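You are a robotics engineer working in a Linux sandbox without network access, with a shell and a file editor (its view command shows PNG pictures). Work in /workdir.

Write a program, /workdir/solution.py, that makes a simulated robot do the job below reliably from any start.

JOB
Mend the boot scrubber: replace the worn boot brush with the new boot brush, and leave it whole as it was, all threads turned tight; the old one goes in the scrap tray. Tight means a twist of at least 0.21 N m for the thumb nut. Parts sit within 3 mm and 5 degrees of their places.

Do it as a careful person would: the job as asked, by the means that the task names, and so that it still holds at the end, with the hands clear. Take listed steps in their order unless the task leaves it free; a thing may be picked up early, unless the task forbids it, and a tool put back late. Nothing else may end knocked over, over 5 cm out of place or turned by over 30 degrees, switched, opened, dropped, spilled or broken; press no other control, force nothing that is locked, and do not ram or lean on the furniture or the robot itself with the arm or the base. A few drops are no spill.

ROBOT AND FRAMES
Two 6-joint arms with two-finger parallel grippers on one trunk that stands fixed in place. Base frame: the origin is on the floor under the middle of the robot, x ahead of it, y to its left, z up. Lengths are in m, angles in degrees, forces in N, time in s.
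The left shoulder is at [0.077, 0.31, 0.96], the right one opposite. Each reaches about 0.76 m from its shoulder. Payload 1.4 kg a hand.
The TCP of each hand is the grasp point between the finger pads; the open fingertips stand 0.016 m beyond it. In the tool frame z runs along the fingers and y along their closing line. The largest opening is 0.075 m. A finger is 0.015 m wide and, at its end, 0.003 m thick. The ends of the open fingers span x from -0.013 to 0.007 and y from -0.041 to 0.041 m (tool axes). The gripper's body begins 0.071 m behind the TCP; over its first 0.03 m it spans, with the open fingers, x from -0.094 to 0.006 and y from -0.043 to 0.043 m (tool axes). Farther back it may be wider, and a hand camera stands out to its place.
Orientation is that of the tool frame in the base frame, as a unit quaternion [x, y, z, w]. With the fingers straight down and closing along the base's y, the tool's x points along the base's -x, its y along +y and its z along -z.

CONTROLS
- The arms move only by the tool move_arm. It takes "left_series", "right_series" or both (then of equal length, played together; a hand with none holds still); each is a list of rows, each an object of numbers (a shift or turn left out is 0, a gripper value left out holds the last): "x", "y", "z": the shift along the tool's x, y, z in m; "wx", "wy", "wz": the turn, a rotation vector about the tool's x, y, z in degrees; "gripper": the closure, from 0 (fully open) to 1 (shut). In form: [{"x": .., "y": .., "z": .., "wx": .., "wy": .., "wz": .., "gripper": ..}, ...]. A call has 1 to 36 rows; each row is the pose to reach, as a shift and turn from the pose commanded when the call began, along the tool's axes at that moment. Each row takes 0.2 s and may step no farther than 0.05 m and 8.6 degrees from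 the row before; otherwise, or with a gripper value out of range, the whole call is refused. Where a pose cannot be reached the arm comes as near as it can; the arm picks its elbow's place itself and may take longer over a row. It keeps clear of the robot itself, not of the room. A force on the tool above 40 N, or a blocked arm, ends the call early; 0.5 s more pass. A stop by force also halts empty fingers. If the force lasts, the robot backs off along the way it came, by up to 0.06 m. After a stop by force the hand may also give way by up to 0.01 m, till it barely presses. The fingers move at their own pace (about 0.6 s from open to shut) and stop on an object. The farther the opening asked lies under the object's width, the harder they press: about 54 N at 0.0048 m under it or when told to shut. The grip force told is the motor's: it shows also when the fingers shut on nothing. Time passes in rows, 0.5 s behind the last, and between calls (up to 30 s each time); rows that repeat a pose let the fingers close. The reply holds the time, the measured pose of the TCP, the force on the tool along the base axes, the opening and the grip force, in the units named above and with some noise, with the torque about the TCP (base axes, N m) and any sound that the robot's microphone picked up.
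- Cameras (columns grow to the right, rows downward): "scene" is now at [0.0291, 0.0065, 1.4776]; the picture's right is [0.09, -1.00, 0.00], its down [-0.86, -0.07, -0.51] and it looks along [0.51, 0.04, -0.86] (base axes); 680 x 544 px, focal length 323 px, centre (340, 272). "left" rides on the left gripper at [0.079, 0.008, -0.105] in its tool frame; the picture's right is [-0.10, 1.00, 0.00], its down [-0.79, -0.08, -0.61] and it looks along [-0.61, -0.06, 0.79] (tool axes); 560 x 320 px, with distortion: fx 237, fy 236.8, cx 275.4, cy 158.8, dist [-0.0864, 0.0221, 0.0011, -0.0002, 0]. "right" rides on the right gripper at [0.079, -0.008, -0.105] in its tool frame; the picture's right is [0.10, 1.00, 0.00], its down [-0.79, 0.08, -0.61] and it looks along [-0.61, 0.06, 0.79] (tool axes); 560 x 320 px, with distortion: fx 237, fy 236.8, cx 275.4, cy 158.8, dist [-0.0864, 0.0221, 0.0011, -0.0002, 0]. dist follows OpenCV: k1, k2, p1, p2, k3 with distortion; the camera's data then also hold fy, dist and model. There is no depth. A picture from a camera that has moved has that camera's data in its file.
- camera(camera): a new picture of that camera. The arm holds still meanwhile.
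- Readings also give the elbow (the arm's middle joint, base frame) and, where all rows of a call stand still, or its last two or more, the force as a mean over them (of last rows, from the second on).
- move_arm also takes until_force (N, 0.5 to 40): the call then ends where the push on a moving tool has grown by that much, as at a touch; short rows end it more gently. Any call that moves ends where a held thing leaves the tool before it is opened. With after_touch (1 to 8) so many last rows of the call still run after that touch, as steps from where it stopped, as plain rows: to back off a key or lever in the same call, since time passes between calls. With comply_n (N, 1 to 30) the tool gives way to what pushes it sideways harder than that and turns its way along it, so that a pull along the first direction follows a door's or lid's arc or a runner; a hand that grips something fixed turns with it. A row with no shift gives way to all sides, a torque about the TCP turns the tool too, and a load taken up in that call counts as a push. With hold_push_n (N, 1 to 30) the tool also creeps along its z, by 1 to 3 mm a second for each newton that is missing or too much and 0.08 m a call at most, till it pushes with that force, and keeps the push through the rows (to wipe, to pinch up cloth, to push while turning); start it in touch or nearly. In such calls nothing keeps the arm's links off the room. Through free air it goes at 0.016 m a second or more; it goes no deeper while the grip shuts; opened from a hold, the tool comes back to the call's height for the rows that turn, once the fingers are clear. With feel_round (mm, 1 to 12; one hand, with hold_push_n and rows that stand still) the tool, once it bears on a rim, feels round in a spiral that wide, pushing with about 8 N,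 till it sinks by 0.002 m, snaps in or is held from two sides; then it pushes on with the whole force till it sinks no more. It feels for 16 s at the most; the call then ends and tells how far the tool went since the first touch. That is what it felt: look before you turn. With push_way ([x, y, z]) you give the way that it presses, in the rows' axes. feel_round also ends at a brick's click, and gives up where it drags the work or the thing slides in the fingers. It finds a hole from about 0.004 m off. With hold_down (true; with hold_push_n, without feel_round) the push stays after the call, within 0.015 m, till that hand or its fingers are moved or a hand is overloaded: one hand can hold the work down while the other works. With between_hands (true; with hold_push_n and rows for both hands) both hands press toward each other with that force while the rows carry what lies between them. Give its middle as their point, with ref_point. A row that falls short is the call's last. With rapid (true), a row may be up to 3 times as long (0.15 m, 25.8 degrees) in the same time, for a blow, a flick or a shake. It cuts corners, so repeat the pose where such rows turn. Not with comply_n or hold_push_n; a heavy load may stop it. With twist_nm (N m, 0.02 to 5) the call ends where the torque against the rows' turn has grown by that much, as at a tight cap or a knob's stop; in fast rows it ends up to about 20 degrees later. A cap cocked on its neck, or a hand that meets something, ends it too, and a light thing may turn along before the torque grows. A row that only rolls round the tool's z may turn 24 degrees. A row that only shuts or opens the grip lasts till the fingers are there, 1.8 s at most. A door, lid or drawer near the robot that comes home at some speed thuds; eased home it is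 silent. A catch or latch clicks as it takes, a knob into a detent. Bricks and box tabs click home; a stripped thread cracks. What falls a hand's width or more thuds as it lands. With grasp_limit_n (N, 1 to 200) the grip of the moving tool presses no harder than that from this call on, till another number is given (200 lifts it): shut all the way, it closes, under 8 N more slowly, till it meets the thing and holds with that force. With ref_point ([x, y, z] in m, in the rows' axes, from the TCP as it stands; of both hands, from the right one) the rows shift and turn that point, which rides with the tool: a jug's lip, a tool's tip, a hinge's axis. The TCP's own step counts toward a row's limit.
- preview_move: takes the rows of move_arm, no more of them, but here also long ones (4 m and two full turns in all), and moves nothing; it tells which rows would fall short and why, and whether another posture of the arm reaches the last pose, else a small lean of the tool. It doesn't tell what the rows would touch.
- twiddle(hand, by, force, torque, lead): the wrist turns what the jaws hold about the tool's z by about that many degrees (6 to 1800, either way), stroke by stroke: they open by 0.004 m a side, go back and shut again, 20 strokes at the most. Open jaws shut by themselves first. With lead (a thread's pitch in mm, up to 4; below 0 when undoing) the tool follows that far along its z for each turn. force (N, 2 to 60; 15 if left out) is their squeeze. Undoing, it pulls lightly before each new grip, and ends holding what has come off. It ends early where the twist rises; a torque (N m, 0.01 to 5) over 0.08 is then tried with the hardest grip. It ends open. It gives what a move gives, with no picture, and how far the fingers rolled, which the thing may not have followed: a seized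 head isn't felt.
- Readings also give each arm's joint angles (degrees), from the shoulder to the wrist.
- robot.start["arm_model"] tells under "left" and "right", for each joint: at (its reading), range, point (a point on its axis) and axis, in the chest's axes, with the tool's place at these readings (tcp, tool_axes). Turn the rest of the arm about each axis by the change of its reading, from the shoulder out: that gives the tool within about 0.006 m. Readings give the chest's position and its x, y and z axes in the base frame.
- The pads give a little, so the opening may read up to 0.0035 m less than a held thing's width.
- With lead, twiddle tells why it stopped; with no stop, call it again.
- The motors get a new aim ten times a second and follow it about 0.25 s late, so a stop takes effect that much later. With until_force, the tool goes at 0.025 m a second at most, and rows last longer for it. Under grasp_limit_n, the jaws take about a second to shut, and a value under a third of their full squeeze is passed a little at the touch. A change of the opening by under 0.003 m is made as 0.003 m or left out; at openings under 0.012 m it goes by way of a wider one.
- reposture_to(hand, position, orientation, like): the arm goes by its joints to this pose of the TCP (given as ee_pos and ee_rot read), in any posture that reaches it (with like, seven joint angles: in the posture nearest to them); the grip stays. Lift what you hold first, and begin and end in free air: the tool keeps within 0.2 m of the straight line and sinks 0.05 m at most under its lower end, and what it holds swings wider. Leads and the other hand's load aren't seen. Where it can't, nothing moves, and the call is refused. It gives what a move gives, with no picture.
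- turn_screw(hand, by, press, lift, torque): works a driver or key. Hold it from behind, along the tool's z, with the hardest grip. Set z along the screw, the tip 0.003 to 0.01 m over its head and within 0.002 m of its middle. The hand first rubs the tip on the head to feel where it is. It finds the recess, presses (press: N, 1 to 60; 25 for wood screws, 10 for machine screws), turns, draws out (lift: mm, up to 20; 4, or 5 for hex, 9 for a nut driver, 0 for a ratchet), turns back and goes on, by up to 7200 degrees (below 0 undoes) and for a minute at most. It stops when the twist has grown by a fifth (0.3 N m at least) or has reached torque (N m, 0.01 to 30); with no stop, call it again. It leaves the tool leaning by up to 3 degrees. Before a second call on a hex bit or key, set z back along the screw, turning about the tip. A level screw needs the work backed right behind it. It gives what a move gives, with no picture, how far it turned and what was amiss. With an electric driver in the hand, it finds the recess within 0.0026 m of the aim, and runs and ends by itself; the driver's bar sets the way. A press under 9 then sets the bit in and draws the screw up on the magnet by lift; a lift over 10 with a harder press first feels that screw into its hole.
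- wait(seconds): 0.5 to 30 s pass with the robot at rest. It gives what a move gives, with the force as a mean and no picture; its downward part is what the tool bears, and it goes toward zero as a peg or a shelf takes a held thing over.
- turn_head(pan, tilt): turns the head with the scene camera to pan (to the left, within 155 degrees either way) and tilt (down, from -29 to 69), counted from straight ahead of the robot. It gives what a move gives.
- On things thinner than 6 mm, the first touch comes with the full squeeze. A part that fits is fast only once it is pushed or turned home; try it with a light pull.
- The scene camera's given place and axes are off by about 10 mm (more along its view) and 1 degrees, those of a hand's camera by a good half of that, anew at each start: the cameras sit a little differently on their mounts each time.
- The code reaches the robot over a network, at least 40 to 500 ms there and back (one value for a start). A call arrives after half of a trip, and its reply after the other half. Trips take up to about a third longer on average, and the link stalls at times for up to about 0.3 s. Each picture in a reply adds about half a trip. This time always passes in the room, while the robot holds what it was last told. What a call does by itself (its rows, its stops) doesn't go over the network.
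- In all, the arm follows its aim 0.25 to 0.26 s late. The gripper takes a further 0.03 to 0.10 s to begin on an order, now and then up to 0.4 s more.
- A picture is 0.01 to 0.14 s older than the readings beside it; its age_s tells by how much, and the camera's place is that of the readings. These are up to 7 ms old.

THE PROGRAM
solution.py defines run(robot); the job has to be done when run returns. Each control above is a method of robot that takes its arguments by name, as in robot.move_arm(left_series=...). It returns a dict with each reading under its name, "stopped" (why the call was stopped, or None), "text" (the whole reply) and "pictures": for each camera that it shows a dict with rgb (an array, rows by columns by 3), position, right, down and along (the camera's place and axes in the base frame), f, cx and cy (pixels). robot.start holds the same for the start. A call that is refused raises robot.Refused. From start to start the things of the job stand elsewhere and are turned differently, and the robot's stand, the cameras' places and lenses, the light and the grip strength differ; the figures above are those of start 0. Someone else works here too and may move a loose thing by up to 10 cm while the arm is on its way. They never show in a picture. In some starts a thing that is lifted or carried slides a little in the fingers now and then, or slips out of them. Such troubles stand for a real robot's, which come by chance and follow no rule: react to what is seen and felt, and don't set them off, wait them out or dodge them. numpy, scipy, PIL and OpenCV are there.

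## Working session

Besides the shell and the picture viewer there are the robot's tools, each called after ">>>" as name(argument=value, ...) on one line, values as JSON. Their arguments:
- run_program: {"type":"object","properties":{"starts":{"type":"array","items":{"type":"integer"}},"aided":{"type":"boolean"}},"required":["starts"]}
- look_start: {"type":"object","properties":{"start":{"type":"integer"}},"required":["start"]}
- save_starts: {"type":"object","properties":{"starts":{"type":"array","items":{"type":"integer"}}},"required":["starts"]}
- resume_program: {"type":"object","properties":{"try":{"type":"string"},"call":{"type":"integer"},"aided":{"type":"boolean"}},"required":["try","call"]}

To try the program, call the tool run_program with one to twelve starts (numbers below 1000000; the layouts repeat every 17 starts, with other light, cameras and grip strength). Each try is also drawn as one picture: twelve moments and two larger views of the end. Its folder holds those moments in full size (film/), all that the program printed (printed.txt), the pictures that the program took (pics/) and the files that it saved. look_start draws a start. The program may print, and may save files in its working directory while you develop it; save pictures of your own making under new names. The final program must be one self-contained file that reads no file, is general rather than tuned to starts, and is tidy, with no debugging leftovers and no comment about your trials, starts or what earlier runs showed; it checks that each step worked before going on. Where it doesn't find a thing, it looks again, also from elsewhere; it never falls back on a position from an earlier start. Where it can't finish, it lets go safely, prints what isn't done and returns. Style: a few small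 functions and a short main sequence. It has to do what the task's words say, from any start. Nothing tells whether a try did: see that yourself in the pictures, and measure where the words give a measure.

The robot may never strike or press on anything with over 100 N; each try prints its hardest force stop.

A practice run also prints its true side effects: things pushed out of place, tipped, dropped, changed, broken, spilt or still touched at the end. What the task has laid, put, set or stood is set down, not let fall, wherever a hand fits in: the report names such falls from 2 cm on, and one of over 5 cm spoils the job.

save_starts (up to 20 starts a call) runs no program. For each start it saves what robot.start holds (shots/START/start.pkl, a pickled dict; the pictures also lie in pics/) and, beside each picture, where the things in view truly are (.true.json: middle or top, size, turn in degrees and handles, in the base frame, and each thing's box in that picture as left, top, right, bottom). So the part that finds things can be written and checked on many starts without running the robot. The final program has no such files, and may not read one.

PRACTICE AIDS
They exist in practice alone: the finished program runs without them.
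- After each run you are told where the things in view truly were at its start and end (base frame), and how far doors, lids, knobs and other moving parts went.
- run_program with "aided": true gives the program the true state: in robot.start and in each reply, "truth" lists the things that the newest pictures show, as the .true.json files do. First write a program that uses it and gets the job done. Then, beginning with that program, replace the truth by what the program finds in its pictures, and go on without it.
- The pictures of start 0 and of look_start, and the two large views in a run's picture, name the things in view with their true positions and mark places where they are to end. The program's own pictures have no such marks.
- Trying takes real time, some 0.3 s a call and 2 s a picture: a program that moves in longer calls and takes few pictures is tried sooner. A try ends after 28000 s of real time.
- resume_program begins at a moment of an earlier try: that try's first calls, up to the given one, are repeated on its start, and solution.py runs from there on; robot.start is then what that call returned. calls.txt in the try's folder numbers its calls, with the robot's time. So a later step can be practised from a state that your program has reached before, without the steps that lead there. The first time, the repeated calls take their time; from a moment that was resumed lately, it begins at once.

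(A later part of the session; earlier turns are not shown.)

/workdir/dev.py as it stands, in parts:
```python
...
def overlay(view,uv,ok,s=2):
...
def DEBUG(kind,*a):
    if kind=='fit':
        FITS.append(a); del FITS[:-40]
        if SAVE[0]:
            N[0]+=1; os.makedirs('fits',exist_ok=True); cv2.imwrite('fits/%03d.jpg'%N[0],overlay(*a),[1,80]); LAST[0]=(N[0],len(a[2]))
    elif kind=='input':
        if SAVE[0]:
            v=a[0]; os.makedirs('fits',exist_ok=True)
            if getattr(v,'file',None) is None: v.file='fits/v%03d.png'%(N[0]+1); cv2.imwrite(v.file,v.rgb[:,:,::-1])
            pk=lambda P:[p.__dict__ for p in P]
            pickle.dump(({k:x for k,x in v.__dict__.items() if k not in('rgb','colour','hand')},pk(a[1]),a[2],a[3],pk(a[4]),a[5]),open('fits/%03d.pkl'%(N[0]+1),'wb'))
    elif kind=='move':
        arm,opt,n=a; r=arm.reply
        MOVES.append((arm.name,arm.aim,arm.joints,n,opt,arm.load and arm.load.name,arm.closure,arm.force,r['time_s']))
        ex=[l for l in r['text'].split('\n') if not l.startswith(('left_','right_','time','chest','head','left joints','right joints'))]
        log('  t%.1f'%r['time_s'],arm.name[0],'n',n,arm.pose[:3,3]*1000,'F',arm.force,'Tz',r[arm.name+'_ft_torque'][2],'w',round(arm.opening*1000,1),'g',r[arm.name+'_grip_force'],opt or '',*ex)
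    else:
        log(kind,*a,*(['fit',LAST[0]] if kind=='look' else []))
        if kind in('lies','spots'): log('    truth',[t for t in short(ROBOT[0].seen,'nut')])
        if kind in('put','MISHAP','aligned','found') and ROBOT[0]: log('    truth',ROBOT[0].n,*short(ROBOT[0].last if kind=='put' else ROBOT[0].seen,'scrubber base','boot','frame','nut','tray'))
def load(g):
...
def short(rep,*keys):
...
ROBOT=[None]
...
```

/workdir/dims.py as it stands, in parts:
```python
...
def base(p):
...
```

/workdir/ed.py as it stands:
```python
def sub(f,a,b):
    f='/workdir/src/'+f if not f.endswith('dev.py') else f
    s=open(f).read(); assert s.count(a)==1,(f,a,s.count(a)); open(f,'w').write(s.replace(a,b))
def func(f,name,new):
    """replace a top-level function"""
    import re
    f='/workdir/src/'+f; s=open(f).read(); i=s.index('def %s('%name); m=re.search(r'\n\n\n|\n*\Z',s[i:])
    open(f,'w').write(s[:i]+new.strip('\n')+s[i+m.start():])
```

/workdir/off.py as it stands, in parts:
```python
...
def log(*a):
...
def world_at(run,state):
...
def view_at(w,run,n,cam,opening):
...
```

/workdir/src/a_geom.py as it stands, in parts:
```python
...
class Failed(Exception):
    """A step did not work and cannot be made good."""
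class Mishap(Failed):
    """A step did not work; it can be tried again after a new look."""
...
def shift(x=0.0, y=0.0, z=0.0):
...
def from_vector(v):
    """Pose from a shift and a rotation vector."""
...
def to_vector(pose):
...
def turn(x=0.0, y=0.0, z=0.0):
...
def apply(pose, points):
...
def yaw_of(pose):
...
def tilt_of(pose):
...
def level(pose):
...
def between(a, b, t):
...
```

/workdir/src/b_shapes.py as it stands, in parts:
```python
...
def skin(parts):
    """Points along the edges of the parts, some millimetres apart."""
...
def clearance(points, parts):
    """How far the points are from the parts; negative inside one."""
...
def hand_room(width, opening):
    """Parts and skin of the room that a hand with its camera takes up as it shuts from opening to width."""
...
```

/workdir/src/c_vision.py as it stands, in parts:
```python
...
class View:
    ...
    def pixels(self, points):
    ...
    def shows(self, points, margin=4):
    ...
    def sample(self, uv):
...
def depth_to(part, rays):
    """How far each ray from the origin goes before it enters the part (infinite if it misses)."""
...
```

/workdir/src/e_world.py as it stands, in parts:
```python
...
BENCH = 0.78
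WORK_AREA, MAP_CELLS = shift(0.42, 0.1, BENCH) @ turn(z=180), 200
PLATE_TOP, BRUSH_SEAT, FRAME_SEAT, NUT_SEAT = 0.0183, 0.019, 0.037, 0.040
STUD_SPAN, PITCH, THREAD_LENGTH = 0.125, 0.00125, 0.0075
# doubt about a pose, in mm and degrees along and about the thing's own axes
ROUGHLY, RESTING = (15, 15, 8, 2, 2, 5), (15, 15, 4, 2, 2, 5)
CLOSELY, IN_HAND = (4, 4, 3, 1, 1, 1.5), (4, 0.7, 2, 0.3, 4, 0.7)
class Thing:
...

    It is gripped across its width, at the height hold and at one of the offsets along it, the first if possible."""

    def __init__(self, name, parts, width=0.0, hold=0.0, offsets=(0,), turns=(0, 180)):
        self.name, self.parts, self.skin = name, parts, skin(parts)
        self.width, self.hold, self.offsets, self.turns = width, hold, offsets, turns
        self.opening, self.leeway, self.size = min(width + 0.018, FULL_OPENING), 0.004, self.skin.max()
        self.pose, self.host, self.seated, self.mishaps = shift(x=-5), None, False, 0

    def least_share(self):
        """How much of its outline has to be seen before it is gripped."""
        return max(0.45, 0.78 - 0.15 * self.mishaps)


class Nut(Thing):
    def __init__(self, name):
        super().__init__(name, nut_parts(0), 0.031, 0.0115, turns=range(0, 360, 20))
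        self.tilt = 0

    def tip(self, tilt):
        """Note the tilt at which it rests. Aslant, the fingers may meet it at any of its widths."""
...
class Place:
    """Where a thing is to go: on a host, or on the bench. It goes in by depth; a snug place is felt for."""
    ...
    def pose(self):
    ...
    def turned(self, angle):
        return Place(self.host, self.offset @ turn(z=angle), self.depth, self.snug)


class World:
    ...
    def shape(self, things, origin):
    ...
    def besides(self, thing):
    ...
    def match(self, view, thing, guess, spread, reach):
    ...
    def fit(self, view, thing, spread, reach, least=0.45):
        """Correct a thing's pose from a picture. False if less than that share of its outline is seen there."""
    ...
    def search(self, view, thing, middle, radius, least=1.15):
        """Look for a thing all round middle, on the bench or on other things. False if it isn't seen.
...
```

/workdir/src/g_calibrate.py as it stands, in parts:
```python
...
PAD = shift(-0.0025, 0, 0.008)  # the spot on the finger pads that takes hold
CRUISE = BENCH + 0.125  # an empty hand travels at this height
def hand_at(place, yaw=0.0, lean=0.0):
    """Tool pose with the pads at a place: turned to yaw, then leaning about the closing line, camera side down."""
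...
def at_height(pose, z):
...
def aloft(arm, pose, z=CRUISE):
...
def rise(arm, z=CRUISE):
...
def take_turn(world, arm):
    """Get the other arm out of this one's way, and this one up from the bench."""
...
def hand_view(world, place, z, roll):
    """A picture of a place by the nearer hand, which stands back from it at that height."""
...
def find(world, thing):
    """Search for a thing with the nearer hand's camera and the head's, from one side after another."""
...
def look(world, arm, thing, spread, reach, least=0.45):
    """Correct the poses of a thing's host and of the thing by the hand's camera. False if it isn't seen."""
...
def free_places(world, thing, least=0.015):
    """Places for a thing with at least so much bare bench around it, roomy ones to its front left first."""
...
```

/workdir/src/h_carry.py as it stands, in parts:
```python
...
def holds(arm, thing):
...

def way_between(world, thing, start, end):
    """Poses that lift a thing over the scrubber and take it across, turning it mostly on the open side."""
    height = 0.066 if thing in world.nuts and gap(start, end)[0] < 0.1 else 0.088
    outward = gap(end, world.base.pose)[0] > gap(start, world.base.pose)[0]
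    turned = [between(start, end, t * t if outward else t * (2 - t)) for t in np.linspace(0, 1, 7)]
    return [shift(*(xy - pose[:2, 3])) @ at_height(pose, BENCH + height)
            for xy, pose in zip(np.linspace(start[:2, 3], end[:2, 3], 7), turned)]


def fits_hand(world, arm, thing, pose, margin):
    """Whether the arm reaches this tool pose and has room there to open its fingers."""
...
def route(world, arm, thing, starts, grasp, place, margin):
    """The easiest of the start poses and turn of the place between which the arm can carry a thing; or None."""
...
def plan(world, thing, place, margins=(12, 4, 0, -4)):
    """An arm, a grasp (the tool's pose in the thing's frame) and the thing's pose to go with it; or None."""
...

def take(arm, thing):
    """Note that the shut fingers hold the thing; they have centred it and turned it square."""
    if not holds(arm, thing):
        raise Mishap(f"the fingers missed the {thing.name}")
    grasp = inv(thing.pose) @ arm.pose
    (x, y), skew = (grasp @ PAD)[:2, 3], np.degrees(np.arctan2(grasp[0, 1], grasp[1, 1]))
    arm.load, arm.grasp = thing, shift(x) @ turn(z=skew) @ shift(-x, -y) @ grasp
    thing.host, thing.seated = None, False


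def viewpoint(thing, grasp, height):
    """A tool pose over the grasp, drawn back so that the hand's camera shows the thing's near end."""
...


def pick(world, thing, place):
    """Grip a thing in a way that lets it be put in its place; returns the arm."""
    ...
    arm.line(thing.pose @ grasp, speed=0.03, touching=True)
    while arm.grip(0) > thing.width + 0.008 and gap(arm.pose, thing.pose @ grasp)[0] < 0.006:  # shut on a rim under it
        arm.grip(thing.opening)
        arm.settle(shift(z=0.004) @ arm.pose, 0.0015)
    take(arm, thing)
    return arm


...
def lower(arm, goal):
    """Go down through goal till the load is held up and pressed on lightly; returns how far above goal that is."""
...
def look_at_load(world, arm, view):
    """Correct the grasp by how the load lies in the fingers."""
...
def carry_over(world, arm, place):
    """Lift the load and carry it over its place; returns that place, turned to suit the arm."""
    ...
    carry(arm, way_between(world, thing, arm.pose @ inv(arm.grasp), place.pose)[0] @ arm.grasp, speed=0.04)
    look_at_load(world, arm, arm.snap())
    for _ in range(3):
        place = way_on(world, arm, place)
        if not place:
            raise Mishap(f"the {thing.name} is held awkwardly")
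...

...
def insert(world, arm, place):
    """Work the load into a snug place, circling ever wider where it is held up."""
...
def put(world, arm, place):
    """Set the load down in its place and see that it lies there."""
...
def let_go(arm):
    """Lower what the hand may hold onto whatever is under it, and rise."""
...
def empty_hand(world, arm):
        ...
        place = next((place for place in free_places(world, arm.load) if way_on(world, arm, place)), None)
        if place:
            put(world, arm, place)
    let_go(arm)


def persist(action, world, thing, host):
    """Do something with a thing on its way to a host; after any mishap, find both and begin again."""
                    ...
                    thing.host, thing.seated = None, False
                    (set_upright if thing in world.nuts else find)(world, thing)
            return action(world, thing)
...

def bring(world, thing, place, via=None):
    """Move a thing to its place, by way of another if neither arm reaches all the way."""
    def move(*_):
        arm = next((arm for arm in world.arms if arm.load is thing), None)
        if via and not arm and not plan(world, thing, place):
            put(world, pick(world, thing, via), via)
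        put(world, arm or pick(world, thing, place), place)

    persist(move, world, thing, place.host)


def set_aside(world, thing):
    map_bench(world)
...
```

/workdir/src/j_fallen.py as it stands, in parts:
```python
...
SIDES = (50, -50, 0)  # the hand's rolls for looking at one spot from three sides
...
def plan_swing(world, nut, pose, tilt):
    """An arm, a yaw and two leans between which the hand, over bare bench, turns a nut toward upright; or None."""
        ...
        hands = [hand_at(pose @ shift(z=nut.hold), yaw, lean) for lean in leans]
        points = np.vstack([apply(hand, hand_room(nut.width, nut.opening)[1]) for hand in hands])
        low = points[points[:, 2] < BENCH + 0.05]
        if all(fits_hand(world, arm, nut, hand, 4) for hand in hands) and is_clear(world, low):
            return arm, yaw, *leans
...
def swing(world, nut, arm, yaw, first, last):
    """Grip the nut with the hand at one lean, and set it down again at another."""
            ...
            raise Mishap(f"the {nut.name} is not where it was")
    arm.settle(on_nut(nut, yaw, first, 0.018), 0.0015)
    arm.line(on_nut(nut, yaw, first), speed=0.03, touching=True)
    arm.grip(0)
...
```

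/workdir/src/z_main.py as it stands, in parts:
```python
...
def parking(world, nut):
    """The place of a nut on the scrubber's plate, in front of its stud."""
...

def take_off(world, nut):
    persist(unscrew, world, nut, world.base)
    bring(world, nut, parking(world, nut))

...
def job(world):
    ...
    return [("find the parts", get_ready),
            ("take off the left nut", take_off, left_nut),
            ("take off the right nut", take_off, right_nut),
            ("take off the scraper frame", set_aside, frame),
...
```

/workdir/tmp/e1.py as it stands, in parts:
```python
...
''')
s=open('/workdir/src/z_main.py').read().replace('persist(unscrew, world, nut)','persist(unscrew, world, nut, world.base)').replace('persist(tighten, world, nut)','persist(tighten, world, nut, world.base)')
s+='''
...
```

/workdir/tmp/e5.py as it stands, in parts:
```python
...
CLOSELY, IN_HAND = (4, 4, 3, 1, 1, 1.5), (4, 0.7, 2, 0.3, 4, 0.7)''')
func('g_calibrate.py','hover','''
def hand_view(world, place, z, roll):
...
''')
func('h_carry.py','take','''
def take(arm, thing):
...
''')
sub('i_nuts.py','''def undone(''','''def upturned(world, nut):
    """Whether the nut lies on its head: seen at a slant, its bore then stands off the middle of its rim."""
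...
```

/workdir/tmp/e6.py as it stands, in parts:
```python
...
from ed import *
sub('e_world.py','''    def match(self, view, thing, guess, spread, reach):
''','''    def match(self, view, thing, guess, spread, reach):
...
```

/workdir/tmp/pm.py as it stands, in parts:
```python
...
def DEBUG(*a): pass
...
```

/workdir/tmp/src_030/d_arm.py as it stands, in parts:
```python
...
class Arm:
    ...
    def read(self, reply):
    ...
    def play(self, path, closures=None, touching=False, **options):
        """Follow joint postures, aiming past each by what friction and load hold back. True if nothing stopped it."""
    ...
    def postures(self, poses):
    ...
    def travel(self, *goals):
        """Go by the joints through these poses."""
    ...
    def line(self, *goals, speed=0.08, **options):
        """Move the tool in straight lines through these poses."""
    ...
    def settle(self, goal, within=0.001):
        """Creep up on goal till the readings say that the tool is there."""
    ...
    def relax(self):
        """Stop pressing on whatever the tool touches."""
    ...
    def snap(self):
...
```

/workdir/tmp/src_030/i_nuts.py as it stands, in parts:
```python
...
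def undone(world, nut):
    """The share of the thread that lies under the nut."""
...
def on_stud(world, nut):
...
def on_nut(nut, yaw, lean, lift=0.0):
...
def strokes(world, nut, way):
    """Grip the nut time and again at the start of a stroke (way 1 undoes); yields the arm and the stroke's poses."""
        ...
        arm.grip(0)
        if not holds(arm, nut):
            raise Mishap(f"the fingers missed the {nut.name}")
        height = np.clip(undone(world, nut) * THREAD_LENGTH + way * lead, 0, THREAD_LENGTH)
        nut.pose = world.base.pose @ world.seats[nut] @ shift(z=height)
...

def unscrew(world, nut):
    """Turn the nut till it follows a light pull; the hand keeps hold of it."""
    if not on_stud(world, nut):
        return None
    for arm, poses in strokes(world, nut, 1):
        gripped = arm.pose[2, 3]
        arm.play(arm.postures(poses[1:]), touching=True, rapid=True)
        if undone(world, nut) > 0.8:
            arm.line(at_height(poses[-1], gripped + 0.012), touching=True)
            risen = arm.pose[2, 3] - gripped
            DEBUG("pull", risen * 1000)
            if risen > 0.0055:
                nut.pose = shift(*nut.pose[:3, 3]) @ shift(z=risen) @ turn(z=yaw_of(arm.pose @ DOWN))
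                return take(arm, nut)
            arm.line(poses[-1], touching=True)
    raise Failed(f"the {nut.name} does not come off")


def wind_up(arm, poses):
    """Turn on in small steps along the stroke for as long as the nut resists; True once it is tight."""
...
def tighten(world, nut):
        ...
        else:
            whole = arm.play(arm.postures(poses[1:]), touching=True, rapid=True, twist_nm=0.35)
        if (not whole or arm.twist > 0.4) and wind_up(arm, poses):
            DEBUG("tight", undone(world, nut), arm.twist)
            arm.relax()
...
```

View /workdir/tmp/m.png

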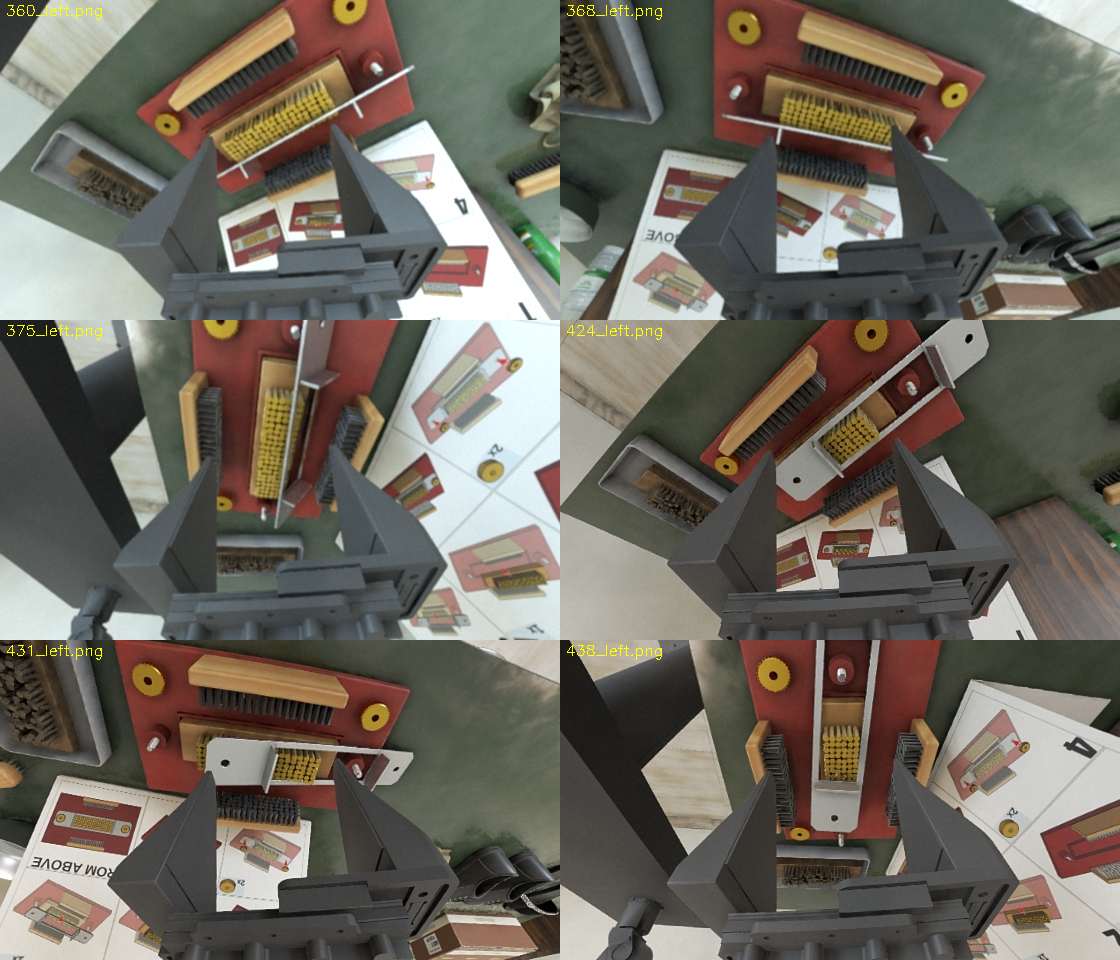

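```bash
cd /workdir && cat > drops.py <<'E'
import glob,re,sys
for f in sorted(glob.glob('runs/0*/dbg.txt')):
    run=f.split('/')[1]
    if int(run[:3])<int(sys.argv[1]) or int(run[:3]) in (24,25,26,27,28,29,30,31): continue
    L=open(f).read().split('\n'); step=''
    for i,l in enumerate(L):
        if l.startswith('===== '): step=l[6:8]
        if 'held thing left' in l:
            m=re.search(r' t(\S+) . n (\d+).*row (\d+)',l); mis=next((x for x in L[i:i+8] if x.startswith('MISHAP')),''); 
            key='scraper f' if 'frame' in mis else 'new boot ' if 'new' in mis else 'worn boot' if 'worn' in mis else 'thumb nut'
            k=next((j for j in range(i,len(L)) if L[j].startswith('MISHAP')),i)
            tr=[t for t in re.findall(r"\('%s'[^)]*\)"%key,L[k+1])]; b=re.findall(r"\('scrubber '[^)]*\)",L[k+1])
            g=next((j for j in range(i-1,0,-1) if re.search(r' w (\S+) g (\S+)',L[j]) and float(re.search(r' g (\S+)',L[j])[1])<5),0)
            t0=float(re.search(r' t([\d.]+) ',L[g])[1]) if g else 0
            print(run,step,'held %.0fs'%(float(m[1])-t0),'row',m[3],'/',m[2],*[t.replace("'","") for t in tr],'base',b and b[0][14:-4],'OK' if any(x.startswith('ALL DONE') for x in L) else 'FAIL')
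E
python drops.py 17
```

```text
021_start35 5  held 1s row 1 / 23 (new boot , 362, 393, 804, 21.0, 1) base 303, 86, 819, -95.0 OK
021_start40 4  held 7s row 7 / 19 (worn boot, 392, -15, 842, -100.0, 15) base 396, 43, 819, -97.0 OK
021_start49 6  held 3s row 3 / 11 (scraper f, 529, 554, 791, -44.0, 0) base 532, 142, 819, -104.0 OK
022_start47 8  held 4s row 6 / 6 (thumb nut, 493, 145, 828, 126.0, 0) (thumb nut, 458, -105, 807, -11.0, 0) base 511, 21, 819, -82.0 OK
023_start58 5  held 4s row 7 / 11 (new boot , 509, 341, 802, 78.0, 0) base 452, 57, 819, -84.0 OK
023_start60 2  held 10s row 10 / 11 (thumb nut, 376, 93, 807, -141.0, 0) (thumb nut, 343, -151, 807, -74.0, 0) base 423, -39, 819, -99.0 FAIL
023_start65 2  held 10s row 9 / 18 (thumb nut, 242, 58, 807, -110.0, 0) (thumb nut, 284, -176, 807, -153.0, 180) base 333, -50, 819, -77.0 FAIL
032_start67 7  held 1s row 1 / 7 (thumb nut, 355, 52, 807, -156.0, 0) (thumb nut, 294, -187, 807, 176.0, 0) base 390, -82, 819, -104.0 OK
032_start68 5  held 3s row 6 / 12 (new boot , 419, 308, 804, -111.0, 0) base 438, -30, 819, -102.0 OK
032_start68 6  held 3s row 4 / 12 (scraper f, 357, 384, 791, -103.0, 0) base 438, -30, 819, -102.0 OK
032_start70 6  held 9s row 13 / 13 (scraper f, 434, 125, 830, -88.0, 57) base 399, 114, 819, -91.0 FAIL
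032_start72 1  held 3s row 6 / 12 (thumb nut, 527, 187, 836, -64.0, 0) (thumb nut, 486, -59, 828, -100.0, 0) base 506, 64, 819, -100.0 FAIL
032_start72 1  held 4s row 8 / 19 (thumb nut, 526, 188, 835, -153.0, 0) (thumb nut, 486, -59, 828, -99.0, 0) base 506, 64, 819, -99.0 FAIL
032_start72 1  held 21s row 3 / 6 (thumb nut, 186, 917, 22, 178.0, 180) (thumb nut, -49, 831, 30, -116.0, 180) base 68, 874, 39, -160.0,  FAIL
032_start75 2  held 10s row 12 / 19 (thumb nut, 372, 172, 807, -100.0, 0) (thumb nut, 425, -72, 811, -83.0, 47) base 452, 57, 819, -84.0 FAIL
032_start75 6  held 8s row 13 / 13 (scraper f, 444, 142, 833, -89.0, 17) base 452, 57, 819, -84.0 FAIL
032_start76 3  held 4s row 7 / 7 (scraper f, 513, 36, 828, -96.0, 0) base 513, 36, 819, -96.0 OK
032_start76 6  held 8s row 6 / 19 (scraper f, 492, 427, 791, -61.0, 0) base 513, 36, 819, -96.0 OK
```

```bash
cd /workdir && python - <<'E'
import pickle,glob
S=pickle.load(open(glob.glob('runs/01[56]_start17/S.pkl')[0],'rb'))
for t in S['truth']:
    if 'frame' in t['name'] or 'new' in t['name']: print(t)
from ed import *
# grip checks
func('h_carry.py','carry','''
def check_grip(arm, thing):
    if not holds(arm, thing):
        raise Mishap(f"the {thing.name} is not in the fingers")


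def carry(arm, *goals, **options):
    """Move the hand with its load in straight lines."""
    whole = arm.line(*goals, **options)
    check_grip(arm, arm.load)
    if not options.get("touching"): DEBUG("trail", arm.load.name, round(gap(arm.pose, goals[-1])[0] * 1000, 1))
    if not whole or gap(arm.pose, goals[-1])[0] > 0.025:
        raise Mishap(f"the {arm.load.name} met something")
''')
sub('h_carry.py','''    if not holds(arm, thing):
        raise Mishap(f"the fingers missed the {thing.name}")
    grasp =''','''    check_grip(arm, thing)
    grasp =''')
sub('h_carry.py','''        if place:
            put(world, arm, place)
    let_go(arm)''','''        if place:
            with suppress(Mishap):
                put(world, arm, place)
    let_go(arm)''')
sub('i_nuts.py','''        if not holds(arm, nut):
            raise Mishap(f"the fingers missed the {nut.name}")
''','''        check_grip(arm, nut)
''')
func('i_nuts.py','unscrew','''
def unscrew(world, nut):
    """Turn the nut till it follows a light pull; returns the arm that holds it."""
    for arm, poses in strokes(world, nut, 1):
        gripped = arm.pose[2, 3]
        arm.play(arm.postures(poses[1:]), touching=True, rapid=True)
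        check_grip(arm, nut)
        if undone(world, nut) > 0.8:
            arm.line(at_height(poses[-1], gripped + 0.012), touching=True)
            check_grip(arm, nut)
            risen = arm.pose[2, 3] - gripped
            DEBUG("pull", risen * 1000)
            if risen > 0.0055:
                nut.pose = shift(*nut.pose[:3, 3]) @ shift(z=risen) @ turn(z=yaw_of(arm.pose @ DOWN))
                take(arm, nut)
                return arm
            arm.line(poses[-1], touching=True)
    raise Failed(f"the {nut.name} does not come off")
''')
sub('i_nuts.py','''rapid=True, twist_nm=0.35)
''','''rapid=True, twist_nm=0.35)
        check_grip(arm, nut)
''')
func('h_carry.py','bring','''
def bring(world, thing, place, via=None):
    """Move a thing to its place, by way of another if neither arm reaches all the way."""
    def move(*_):
        if thing in world.nuts and on_stud(world, thing):
            return put(world, unscrew(world, thing), place)
        if via and not plan(world, thing, place):
            put(world, pick(world, thing, via), via)
        return put(world, pick(world, thing, place), place)

    persist(move, world, thing, place.host)
''')
func('z_main.py','take_off','@@@'); sub('z_main.py','@@@\n\n\n','')
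sub('z_main.py','''        persist(unscrew, world, nut, world.base)
''','')
sub('z_main.py','take_off, left_nut)','bring, left_nut, parking(world, left_nut))')
sub('z_main.py','take_off, right_nut)','bring, right_nut, parking(world, right_nut))')
E
grep -h "^pull" runs/02[1-3]*/dbg.txt runs/032*/dbg.txt | awk '{printf "%d\n",$2}' | sort -n | uniq -c | tr '\n' ';'; grep -n "look left nut\|look right nut" runs/032_start66/dbg.txt | head -3
```

```text
{'name': 'new boot brush', 'centre': [0.424, 0.309, 0.802], 'size': [0.19, 0.052, 0.044], 'yaw': -112.0, 'tilt': 0, 'foot_top_z': [0.78, 0.824]}
{'name': 'scraper frame', 'centre': [0.438, -0.03, 0.828], 'size': [0.29, 0.06, 0.022], 'yaw': -102.0, 'tilt': 0, 'foot_top_z': [0.817, 0.839]}
     35 0;     55 1;     44 2;      7 3;      2 5;      5 6;      6 7;     19 8;     19 9;      7 10;      4 11;      1 12;      1 17;212:look left nut 0.7 [ 0.88 -0.12 -0.71  0.   -0.27 -0.  ] fit (78, 43)
218:look left nut 0.98 [ 0.39  0.   -0.25 -0.   -0.33  0.  ] fit (81, 43)
236:look left nut 0.94 [ 0.23  0.14  0.14  0.   -0.   -0.07] fit (83, 31)
```

```bash
cd /workdir && python - <<'E'
from ed import *
sub('h_carry.py','''    look_at_load(world, arm, arm.snap())
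    for _ in range(3):''','''    look_at_load(world, arm, arm.snap())
    if thing.pose[2, 3] < BENCH + NUT_SEAT + THREAD_LENGTH + 0.005:
        raise Mishap(f"the {thing.name} does not come free")
    for _ in range(3):''')
E
cat > src/k_askew.py <<'E'
# ---------------------------------------------------------------- a brush or frame that has fallen

RAY_STEP, RAY_CELLS = 0.006, np.array([200, 120])  # a grid of a camera's rays, so many to each side


def surface(parts, rng, count=500):
    """Points strewn over the outside of the parts, their normals, and the part that each lies on."""
    hulls = [ConvexHull(part.corners) for part in parts]
    faces = np.vstack([hull.points[hull.simplices] for hull in hulls])
    areas = norm(np.cross(faces[:, 1] - faces[:, 0], faces[:, 2] - faces[:, 0]), axis=1)
    k = rng.choice(len(faces), count, p=areas / areas.sum())
    points = (faces[k] * rng.dirichlet([1, 1, 1], count)[..., None]).sum(1)
    normals = np.vstack([hull.equations[:, :3] for hull in hulls])[k]
    outside = [clearance([point], parts) > 0 for point in points + 0.001 * normals]
    return points[outside], normals[outside], np.repeat(range(len(parts)), [hull.nsimplex for hull in hulls])[k][outside]


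def evidence(view, parts, others):
    """Over the grid of rays: how much better each part's colour fits than the others', and how far off those are."""
    def unlike(colour):
        light = np.clip((seen * colour).sum(-1) / (colour * colour).sum(-1), 0.5, 1.4)
        return np.minimum(norm(seen - light[..., None] * colour, axis=-1), 25)

    x, y = np.meshgrid(*[np.arange(-n, n + 1) * RAY_STEP for n in RAY_CELLS])
    rays = np.stack([x, y, np.ones_like(x)], -1)
    seen = view.sample(view.pixels(rays))
    depths = np.array([depth_to(part, rays.reshape(-1, 3)).reshape(x.shape) for part in others])
    known = unlike(np.array([part.colour for part in others])[depths.argmin(0)])
    unknown = np.minimum(*[unlike(OPPONENT @ COLOURS[ground]) for ground in ("bench", "pale")])
    rival = np.where(np.isfinite(depths.min(0)), known, np.minimum(unknown, 15))
    return np.float32([(rival - unlike(part.colour)) * view.shows(rays) for part in parts]), depths.min(0)


def relief(parts, middle, cells):
    """A map of the height of the parts around middle, each made a little slimmer."""
    heights = np.zeros((2 * cells + 1,) * 2, np.float32)
    for part in sorted(parts, key=lambda part: part.corners[:, 2].max()):
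        rim = cv2.convexHull(np.int32(np.round((part.corners[:, :2] - middle[:2, 3]) / CELL + cells)))
        cv2.fillConvexPoly(heights, rim, part.corners[:, 2].max() - BENCH)
    return BENCH + cv2.erode(heights, np.ones((3, 3)))


def resting_poses(world, thing, views, rng):
    """Poses near the thing's last, at any slant, in which it rests on something and has the pictures' colours."""
    points, normals, owner = surface(thing.parts, rng)
    heights = relief(world.shape(world.besides(thing), np.eye(4)), thing.pose, 120)
    clues = [evidence(view, thing.parts, world.shape(world.besides(thing), view.pose) + view.hand) for view in views]

    def place(guesses):
        turns = Rotation.from_euler("xyz", guesses[:, 3:]).as_matrix().transpose(0, 2, 1)
        at = points @ turns + guesses[:, None, :3]
        x, y = np.clip(np.int32((at[..., :2] - thing.pose[:2, 3]) / CELL + 120.5), 0, 240).transpose(2, 0, 1)
        return at, normals @ turns, (at[..., 2] - heights[y, x]).min(1)

    def score(guesses, blurred):
        at, facing, afloat = place(guesses)
        total = -2000 * np.maximum(abs(afloat) - 0.006, 0)
        for view, fits, (_, depth) in zip(views, blurred, clues):
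            seen, towards = apply(inv(view.pose), at), view.pose[:3, 3] - at
            cell = np.int32(seen[..., :2] / np.maximum(seen[..., 2:], 0.01) / RAY_STEP + RAY_CELLS + 0.5)
            x, y = np.clip(cell, 0, 2 * RAY_CELLS).transpose(2, 0, 1)
            share = np.maximum((facing * towards).sum(2), 0) / norm(towards, axis=2) * (seen[..., 2] < depth[y, x] + 0.005)
            total += (fits[owner, y, x] * share).mean(1)
        return total

    for roll in np.radians([0, 70, -70, 180]):
        middle = np.r_[thing.pose[:3, 3], roll, 0, np.radians(yaw_of(thing.pose))]
        guesses = middle + rng.normal(size=(12000, 6)) * [0.06, 0.06, 0, 0.4, 0.2, 0.5]
        guesses[:, 2] -= place(guesses)[2]
        for blur in np.geomspace(7, 1, 9):
            blurred = [np.array([cv2.GaussianBlur(fit, (0, 0), blur) for fit in fits]) for fits, _ in clues]
            scores = np.hstack([score(some, blurred) for some in np.split(guesses, 12)])
            best = guesses[np.argsort(-scores)[:60]]
            guesses = np.repeat(best, 40, 0) + rng.normal(size=(2400, 6)) * blur * [.0012, .0012, .0008, .025, .01, .01]
        DEBUG("rest", round(np.degrees(roll)), round(scores.max(), 2), best[0, :3] * 1000, np.degrees(best[0, 3:]))
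        yield from_vector(np.r_[best[0, :3], Rotation.from_euler("xyz", best[0, 3:]).as_rotvec()])
E
cat > tmp/ak.py <<'E'
import sys,glob,time; sys.path.insert(0,'/workdir')
from off import *
import off,mont
dev.log=log
for run,ns,last in (('032_start70',(360,368,375),(.41,.11,-91)),('032_start75',(424,431,438),(.452,.118,-84))):
    w=world_at(run,5); t=w.frame; t.host=None; t.seated=False; t.pose=shift(*last[:2],.868)@turn(z=last[2])
    V=[view_at(w,run,n,'left',.075)[1] for n in ns]; t0=time.time(); best=[]
    off.DEBUG=lambda k,*a: log(k,*a) if k=='rest' else dev.FITS.append(a) if k=='fit' else None
    for pose in resting_poses(w,t,V,np.random.default_rng(0)):
        for v in V+V: pose,sh=w.match(v,t,pose,(6,6,6,5,3,3),10)
        sh=[w.match(v,t,pose,(2,2,2,1,1,1),5)[1] for v in V]
        log('   ',np.array(sh),pose[:3,3]*1000,Rotation.from_matrix(pose[:3,:3]).as_euler('xyz',True),round(time.time()-t0)); best.append((np.mean(sh),dev.FITS[-3:]))
    for k,f in enumerate(max(best,key=lambda b:b[0])[1]): cv2.imwrite(f'tmp/ak_{run[-2:]}_{k}.png',dev.overlay(*f,s=1))
E
python tmp/ak.py
```

```text
rest 0 2.13 [428.34 106.46 827.1 ] [-52.34  -1.49 -92.7 ]
    [0.84 0.51 0.69] [428.7  106.46 825.75] [-57.81  -0.99 -91.29] 10
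rest 70 0.51 [220.4   89.94 811.98] [108.64   0.71 -92.61]
    [0.17 0.   0.52] [223.83  87.77 820.34] [116.68  -1.04 -92.42] 15
rest -70 2.2 [427.91 104.42 825.83] [-54.62   0.29 -91.53]
    [0.84 0.51 0.69] [428.68 106.49 825.81] [-57.82  -0.98 -91.29] 21
rest 180 0.45 [552.48  12.14 826.52] [149.82  15.9  -81.29]
    [0.25 0.31 0.38] [553.26  20.84 829.59] [141.52  23.57 -86.36] 26
rest 0 13.03 [450.9  155.87 820.38] [  3.05 -16.68 -87.82]
    [0.67 0.56 0.75] [449.58 158.46 824.84] [  1.44 -16.56 -86.81] 11
rest 70 13.03 [450.18 157.3  821.97] [  4.28 -16.27 -86.76]
    [0.69 0.56 0.75] [449.58 158.47 824.85] [  1.41 -16.55 -86.81] 16
rest -70 12.81 [449.65 158.22 822.41] [  2.46 -15.35 -86.22]
    [0.69 0.57 0.75] [449.58 158.47 824.86] [  1.41 -16.55 -86.81] 22
rest 180 8.24 [446.79 148.64 840.98] [182.55 -16.07 -85.86]
    [0.65 0.45 0.74] [449.43 159.48 827.6 ] [-178.25  -16.73  -86.83] 28
```

```bash
cd /workdir && python - <<'E'
from ed import *
sub('e_world.py','''    It is gripped across its width, at the height hold and at one of the offsets along it, the first if possible."""

    def __init__(self, name, parts, width=0.0, hold=0.0, offsets=(0,), turns=(0, 180)):
        self.name, self.parts, self.skin = name, parts, skin(parts)
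        self.width, self.hold, self.offsets, self.turns = width, hold, offsets, turns
        self.opening, self.leeway, self.size = min(width + 0.018, FULL_OPENING), 0.004, self.skin.max()
        self.pose, self.host, self.seated, self.mishaps = shift(x=-5), None, False, 0

    def least_share(self):
        """How much of its outline has to be seen before it is gripped."""
        return max(0.45, 0.78 - 0.15 * self.mishaps)
''','''    It is gripped across its width, at the height hold and at one of the offsets along it, the first if possible."""

    def __init__(self, name, parts, width=0.0, hold=0.0, offsets=(0,), turns=(0, 180)):
        self.name, self.parts, self.skin = name, parts, skin(parts)
        self.full_width, self.hold, self.offsets, self.turns = width, hold, offsets, turns
        self.pose, self.size, self.host, self.seated, self.mishaps = shift(x=-5), self.skin.max(), None, False, 0
        self.grip_across(np.eye(4), width)

    def grip_across(self, grip, width, leeway=0.004):
        """From now on the fingers are to close along the y axis of grip, on that width."""
        self.grip, self.width, self.leeway, self.opening = grip, width, leeway, min(width + 0.018, FULL_OPENING)

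    def least_share(self):
        """How much of its outline has to be seen before it is gripped."""
        return 0.35 if tilt_of(self.pose) > LEVEL else max(0.45, 0.78 - 0.15 * self.mishaps)

    def heights(self, pose):
        return apply(pose, self.skin)[:, 2]
''')
sub('e_world.py','''# doubt about a pose''','''LEVEL = 6  # a thing that is tilted by more degrees lies askew
# doubt about a pose''')
sub('e_world.py','''        return Place(self.host, self.offset @ turn(z=angle), self.depth, self.snug)''',
'''        pivot = shift(*self.offset[:3, 3])
        return Place(self.host, pivot @ turn(z=angle) @ inv(pivot) @ self.offset, self.depth, self.snug)''')
func('h_carry.py','way_between','''
def way_between(world, thing, start, end):
    """Poses that lift a thing over the scrubber and take it across, turning it mostly on the open side."""
    height = BENCH + (0.066 if thing in world.nuts and gap(start, end)[0] < 0.1 else 0.088)
    outward = gap(end, world.base.pose)[0] > gap(start, world.base.pose)[0]
    turned = [between(start, end, t * t if outward else t * (2 - t)) for t in np.linspace(0, 1, 7)]
    return [shift(*(xy - pose[:2, 3]), height - thing.heights(pose).min()) @ pose
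            for xy, pose in zip(np.linspace(start[:2, 3], end[:2, 3], 7), turned)]
''')
func('h_carry.py','take','''
def take(arm, thing):
    """Note that the shut fingers hold the thing; they have centred it and turned it square."""
    check_grip(arm, thing)
    pads = to_vector(inv(thing.pose @ thing.grip) @ arm.pose @ PAD @ DOWN) * [1, 0, 1, 0, 1, 0]
    arm.load, arm.grasp = thing, thing.grip @ from_vector(pads) @ DOWN @ inv(PAD)
    thing.host, thing.seated = None, False
''')
func('h_carry.py','viewpoint','''
def raised(pose, height, back=0.0):
    """A tool pose moved up, and back toward its camera's side, in the plane between the fingers."""
    backward = np.cross([0, 0, 1], pose[:3, 1])
    return shift(*(height * np.cross(pose[:3, 1], backward) + back * backward)) @ pose


def viewpoint(thing, grasp, height):
    """A tool pose over the grasp, drawn back so that the hand's camera shows the thing's near end."""
    return raised(thing.pose @ grasp, height, 4 * height * thing.size)
''')
func('h_carry.py','pick','''
def seize(world, arm, thing, grasp):
    """Come down on a thing, looking at it on the way, and grip it."""
    take_turn(world, arm)
    arm.grip(thing.opening)
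    arm.travel(aloft(arm, viewpoint(thing, grasp, 0.1), max(CRUISE, thing.heights(thing.pose).max() + 0.05)))
    if not look(world, arm, thing, ROUGHLY, 24, thing.least_share()):
        raise Mishap(f"the {thing.name} is not where it was")
    arm.line(viewpoint(thing, grasp, 0.035))
    if not look(world, arm, thing, CLOSELY, 12, thing.least_share()):
        raise Mishap(f"the {thing.name} has moved")
    arm.settle(raised(thing.pose @ grasp, 0.014), 0.0015)
    arm.line(thing.pose @ grasp, speed=0.03, touching=True)
    while arm.grip(0) > thing.width + 0.008 and gap(arm.pose, thing.pose @ grasp)[0] < 0.006:  # shut on a rim under it
        arm.grip(thing.opening)
        arm.settle(raised(arm.pose, 0.004), 0.0015)
    take(arm, thing)


def pick(world, thing, place):
    """Grip a thing in a way that lets it be put in its place; returns the arm."""
    way = plan(world, thing, place)
    if not way:
        raise Mishap(f"neither arm can bring the {thing.name} to its place")
    arm, grasp, turned = way
    thing.parts, thing.pose = world.shape([thing], turned), turned
    seize(world, arm, thing, grasp)
    return arm
''')
sub('h_carry.py','if thing.pose[2, 3] < BENCH + NUT_SEAT','if thing.heights(thing.pose).min() < BENCH + NUT_SEAT')
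sub('h_carry.py','(set_upright if thing in world.nuts else find)','(set_upright if thing in world.nuts else set_level)')
E
cat >> src/k_askew.py <<'E'


def find_askew(world, thing):
    """Find a loose brush or frame at any slant: where it was lost, on the scrubber, or level anywhere."""
    thing.grip_across(np.eye(4), thing.full_width)
    lost = thing.pose
    for thing.pose in lost, world.base.pose @ shift(-0.1), world.base.pose @ shift(0.1):
        views, fits = [hand_view(world, thing.pose, CRUISE + 0.06, roll) for roll in SIDES], []
        for likeness, pose in resting_poses(world, thing, views):
            for view in 2 * views:
                pose = world.match(view, thing, pose, (6, 6, 6, 5, 3, 3), 10)[0]
            fits.append((likeness, np.mean([world.match(view, thing, pose, CLOSELY, 5)[1] for view in views]), pose))
        likeness, share, thing.pose = max(fits, key=lambda fit: fit[0] * fit[1])
        DEBUG("askew", thing.name, [(round(float(f[0]), 1), round(float(f[1]), 2), round(tilt_of(f[2]))) for f in fits], thing.pose[:3, 3] * 1000)
        if share > 0.5 and likeness > 1:
            return
    thing.pose = level(lost)
    find(world, thing)


def grips_on(world, thing):
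    """Frames along whose y axis the fingers can close on a thing, each with the width there."""
    top, along = thing.skin[:, 2].max(), np.linspace(-0.06, 0.06, 5)
    if thing is world.frame:  # across the rails, or on a scraper blade
        grips = [(shift(x), 0.06) for x in along]
        grips += [(shift(x, y, 0.015) @ turn(z=90), 0.003) for x, y in product((-0.0784, 0.0784), (-0.015, 0, 0.015))]
    else:  # across the board, or on board and bristles
        grips = [(shift(x, 0, 0.011), 0.052) for x in along]
        grips += [(shift(x, 0, top / 2) @ turn(x=90), top) for x in along[1:-1]]
    return [(grip @ turn(z=angle), width) for grip, width in grips for angle in (0, 180)]


def slant(pose):
    return tilt_of(pose @ DOWN)


def holds_on(world, thing):
    """The ways to grip a thing as it lies, each with the least roll at which the hand can set it down; best first."""
    ways = []
    for (grip, width), lean in product(grips_on(world, thing), range(-180, 180, 10)):
        grasp = grip @ hand_at(np.eye(4), 0, lean)
        thing.grip_across(grip, width, 0.012)
        if slant(thing.pose @ grasp) > 46:
            continue
        parts, points = hand_room(width + 0.006, thing.opening)
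        if clearance(apply(inv(grasp), thing.skin), parts) > 0 and apply(thing.pose @ grasp, points)[:, 2].min() > BENCH:
            roll = min((roll for roll in range(-180, 180, 5) if slant(turn(x=roll) @ grasp) < 46), key=abs, default=180)
            effort = abs(roll) + (slant(thing.pose @ grasp) + slant(turn(x=roll) @ grasp)) / 2 + 300 * abs(grip[0, 3])
            ways += [(effort, arm, grip, width, grasp, roll) for arm in world.arms
                     if all(fits_hand(world, arm, thing, viewpoint(thing, grasp, up), 1) for up in (0, 0.035))]
    return [way[1:] for way in sorted(ways, key=lambda way: way[0])]


def lay_on_bench(world, thing):
    """Take a thing that lies askew to a free place and set it down as nearly upright as can be."""
    places = list(free_places(world, thing))
    for arm, grip, width, grasp, roll in holds_on(world, thing):
        thing.grip_across(grip, width, 0.012)
        tipped = shift(z=-thing.heights(turn(x=roll)).min()) @ turn(x=roll)
        for place in sorted(places, key=lambda place: gap(place.pose, shift(0.35, 0.35 * arm.side, BENCH))[0])[:20]:
            found = route(world, arm, thing, [thing.pose], grasp, Place(None, place.pose @ tipped), 1)
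            if found and is_clear(world, thing, found[1].pose @ grasp):
                DEBUG("right", thing.name, arm.name, "width", width, grip[:3, 3] * 1000, "roll", roll, "slants", round(slant(thing.pose @ grasp)), round(slant(found[1].pose @ grasp)), found[1].pose[:3, 3] * 1000)
                seize(world, arm, thing, grasp)
                set_down(world, arm, found[1])
                return
    raise Mishap(f"the {thing.name} lies where no hand can grip it")


def set_level(world, thing):
    """Find a loose brush or frame and see to it that it lies level."""
    for _ in range(4):
        find_askew(world, thing)
        if tilt_of(thing.pose) < LEVEL:
            return
        lay_on_bench(world, thing)
    raise Mishap(f"the {thing.name} does not lie level")


E
python - <<'E'
from ed import *
sub('k_askew.py','''def resting_poses(world, thing, views, rng):
    """Poses near the thing's last, at any slant, in which it rests on something and has the pictures' colours."""
''','''def resting_poses(world, thing, views):
    """Poses near the thing's last, at any slant, in which it rests on something; each with how well its colours fit."""
    rng = np.random.default_rng(thing.mishaps)
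''')
sub('k_askew.py','yield from_vector(','yield scores.max(), from_vector(')
func('g_calibrate.py','is_clear','''
def is_clear(world, thing, pose):
    """Whether the low parts of a hand at this pose are all over bare bench, or out over its front edge."""
    points = apply(inv(WORK_AREA) @ pose, hand_room(thing.width, thing.opening)[1])
    x, y = np.clip(np.int32(points[points[:, 2] < 0.05, :2] / CELL) + MAP_CELLS, 0, 2 * MAP_CELLS).T
    return np.all((world.bare[y, x] > 0) | (x > np.percentile(np.nonzero(world.bare)[1], 90)))
''')
sub('j_fallen.py','''        points = np.vstack([apply(hand, hand_room(nut.width, nut.opening)[1]) for hand in hands])
        low = points[points[:, 2] < BENCH + 0.05]
        if all(fits_hand(world, arm, nut, hand, 4) for hand in hands) and is_clear(world, low):''','''        if all(fits_hand(world, arm, nut, hand, 4) and is_clear(world, nut, hand) for hand in hands):''')
func('j_fallen.py','fetch','''
def set_down(world, arm, place):
    """Carry the load to a place on the bench, whatever way up it is, and draw the fingers out from around it."""
    thing, pose = arm.load, carry_over(world, arm, place).pose
    arm.settle(shift(z=0.016) @ pose @ arm.grasp, 0.002)
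    lower(arm, pose @ arm.grasp)
    release(arm, 0.04)
    thing.pose = pose


def fetch(world, nut):
    """Take the nut, as it lies, to a part of the bench where the hand can swing."""
    for place in (place for least in (0.075, 0.05, 0.025) for place in free_places(world, nut, least)):
        if plan_swing(world, nut, place.pose, 180) and plan(world, nut, place):
            return set_down(world, pick(world, nut, place), place)
    raise Mishap(f"there is no room to right the {nut.name}")
''')
func('h_carry.py','release','''
def release(arm, back=0.0):
    """Open the fingers, draw them back so far along their own slant, and rise."""
    arm.relax()
    arm.grip(arm.load.opening)
    arm.load = None
    if back:
        arm.line(raised(arm.pose, back), speed=0.04)
    rise(arm)
''')
sub('j_fallen.py','''    arm.grip(0)
    take(arm, nut)
''','''    arm.grip(0)
    nut.parts, nut.pose = world.shape([nut], square), square
    take(arm, nut)
''')
sub('j_fallen.py','''    arm.settle(on_nut(nut, yaw, first, 0.018), 0.0015)
''','''    square = shift(*nut.pose[:3, 3]) @ turn(z=yaw)
    arm.settle(on_nut(nut, yaw, first, 0.018), 0.0015)
''')
sub('../dev.py',"if kind in('lies','spots')","if kind=='askew': log('    truth',short(ROBOT[0].seen,a[0].split()[-1 if 'frame' in a[0] else 0]),short(ROBOT[0].seen,'scrubber base'))\n        if kind in('lies','spots')") if 0 else None
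s=open('dev.py').read()
s=s.replace("        if kind in('lies','spots')","        if kind=='askew' and ROBOT[0]: log('    truth',short(ROBOT[0].seen,a[0].split()[-1 if 'frame' in a[0] else 0]),short(ROBOT[0].seen,'scrubber base'))\n        if kind in('lies','spots')")
open('dev.py','w').write(s)
E
cat > tmp/al.py <<'E'
import sys,glob,time; sys.path.insert(0,'/workdir')
from off import *
import off
dev.log=log
def E(p,e): return from_vector(np.r_[np.array(p)/1000,Rotation.from_euler('xyz',e,True).as_rotvec()])
off.seize=lambda *a: None; off.set_down=lambda *a: None
for run,pose in (('032_start70',E([428.7,106.46,825.75],[-57.81,-0.99,-91.29])),('032_start75',E([449.58,158.46,824.84],[1.44,-16.56,-86.81]))):
    w=world_at(run,5); t=w.frame; t.host=None; t.seated=False; t.pose=pose; t0=time.time()
    H=holds_on(w,t); print(len(H),round(time.time()-t0))
    for a,g,wd,gr,roll in H[:8]: log(a.name,g[:3,3]*1000,wd,roll,round(slant(pose@gr)),round(slant(turn(x=roll)@gr)),round(a.roll(pose@gr)))
    lay_on_bench(w,t); print(round(time.time()-t0))
E
python tmp/al.py
```

```text
18 1
left [-78.4 -15.   15. ] 0.003 -5 8 45 16
left [-78.4 -15.   15. ] 0.003 -15 2 45 16
left [-78.4   0.   15. ] 0.003 -15 2 45 16
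left [-78.4 -15.   15. ] 0.003 -25 12 45 16
left [-78.4   0.   15. ] 0.003 -25 12 45 16
left [-78.4  15.   15. ] 0.003 -25 12 45 16
left [ 78.4 -15.   15. ] 0.003 -25 12 45 35
right [ 78.4 -15.   15. ] 0.003 -25 12 45 -43
right scraper frame left width 0.003 [-78.4 -15.   15. ] roll -15 slants 2 45 [300.   439.   787.76]
2
77 2
left [0. 0. 0.] 0.06 0 17 0 -67
left [0. 0. 0.] 0.06 0 7 10 -67
left [0. 0. 0.] 0.06 0 7 10 114
left [0. 0. 0.] 0.06 0 4 20 -67
left [0. 0. 0.] 0.06 0 4 20 114
left [-30.   0.   0.] 0.06 0 17 0 -71
left [-30.   0.   0.] 0.06 0 17 0 109
left [30.  0.  0.] 0.06 0 17 0 -64
right scraper frame left width 0.06 [0. 0. 0.] roll 0 slants 17 0 [363. 412. 780.]
5
```

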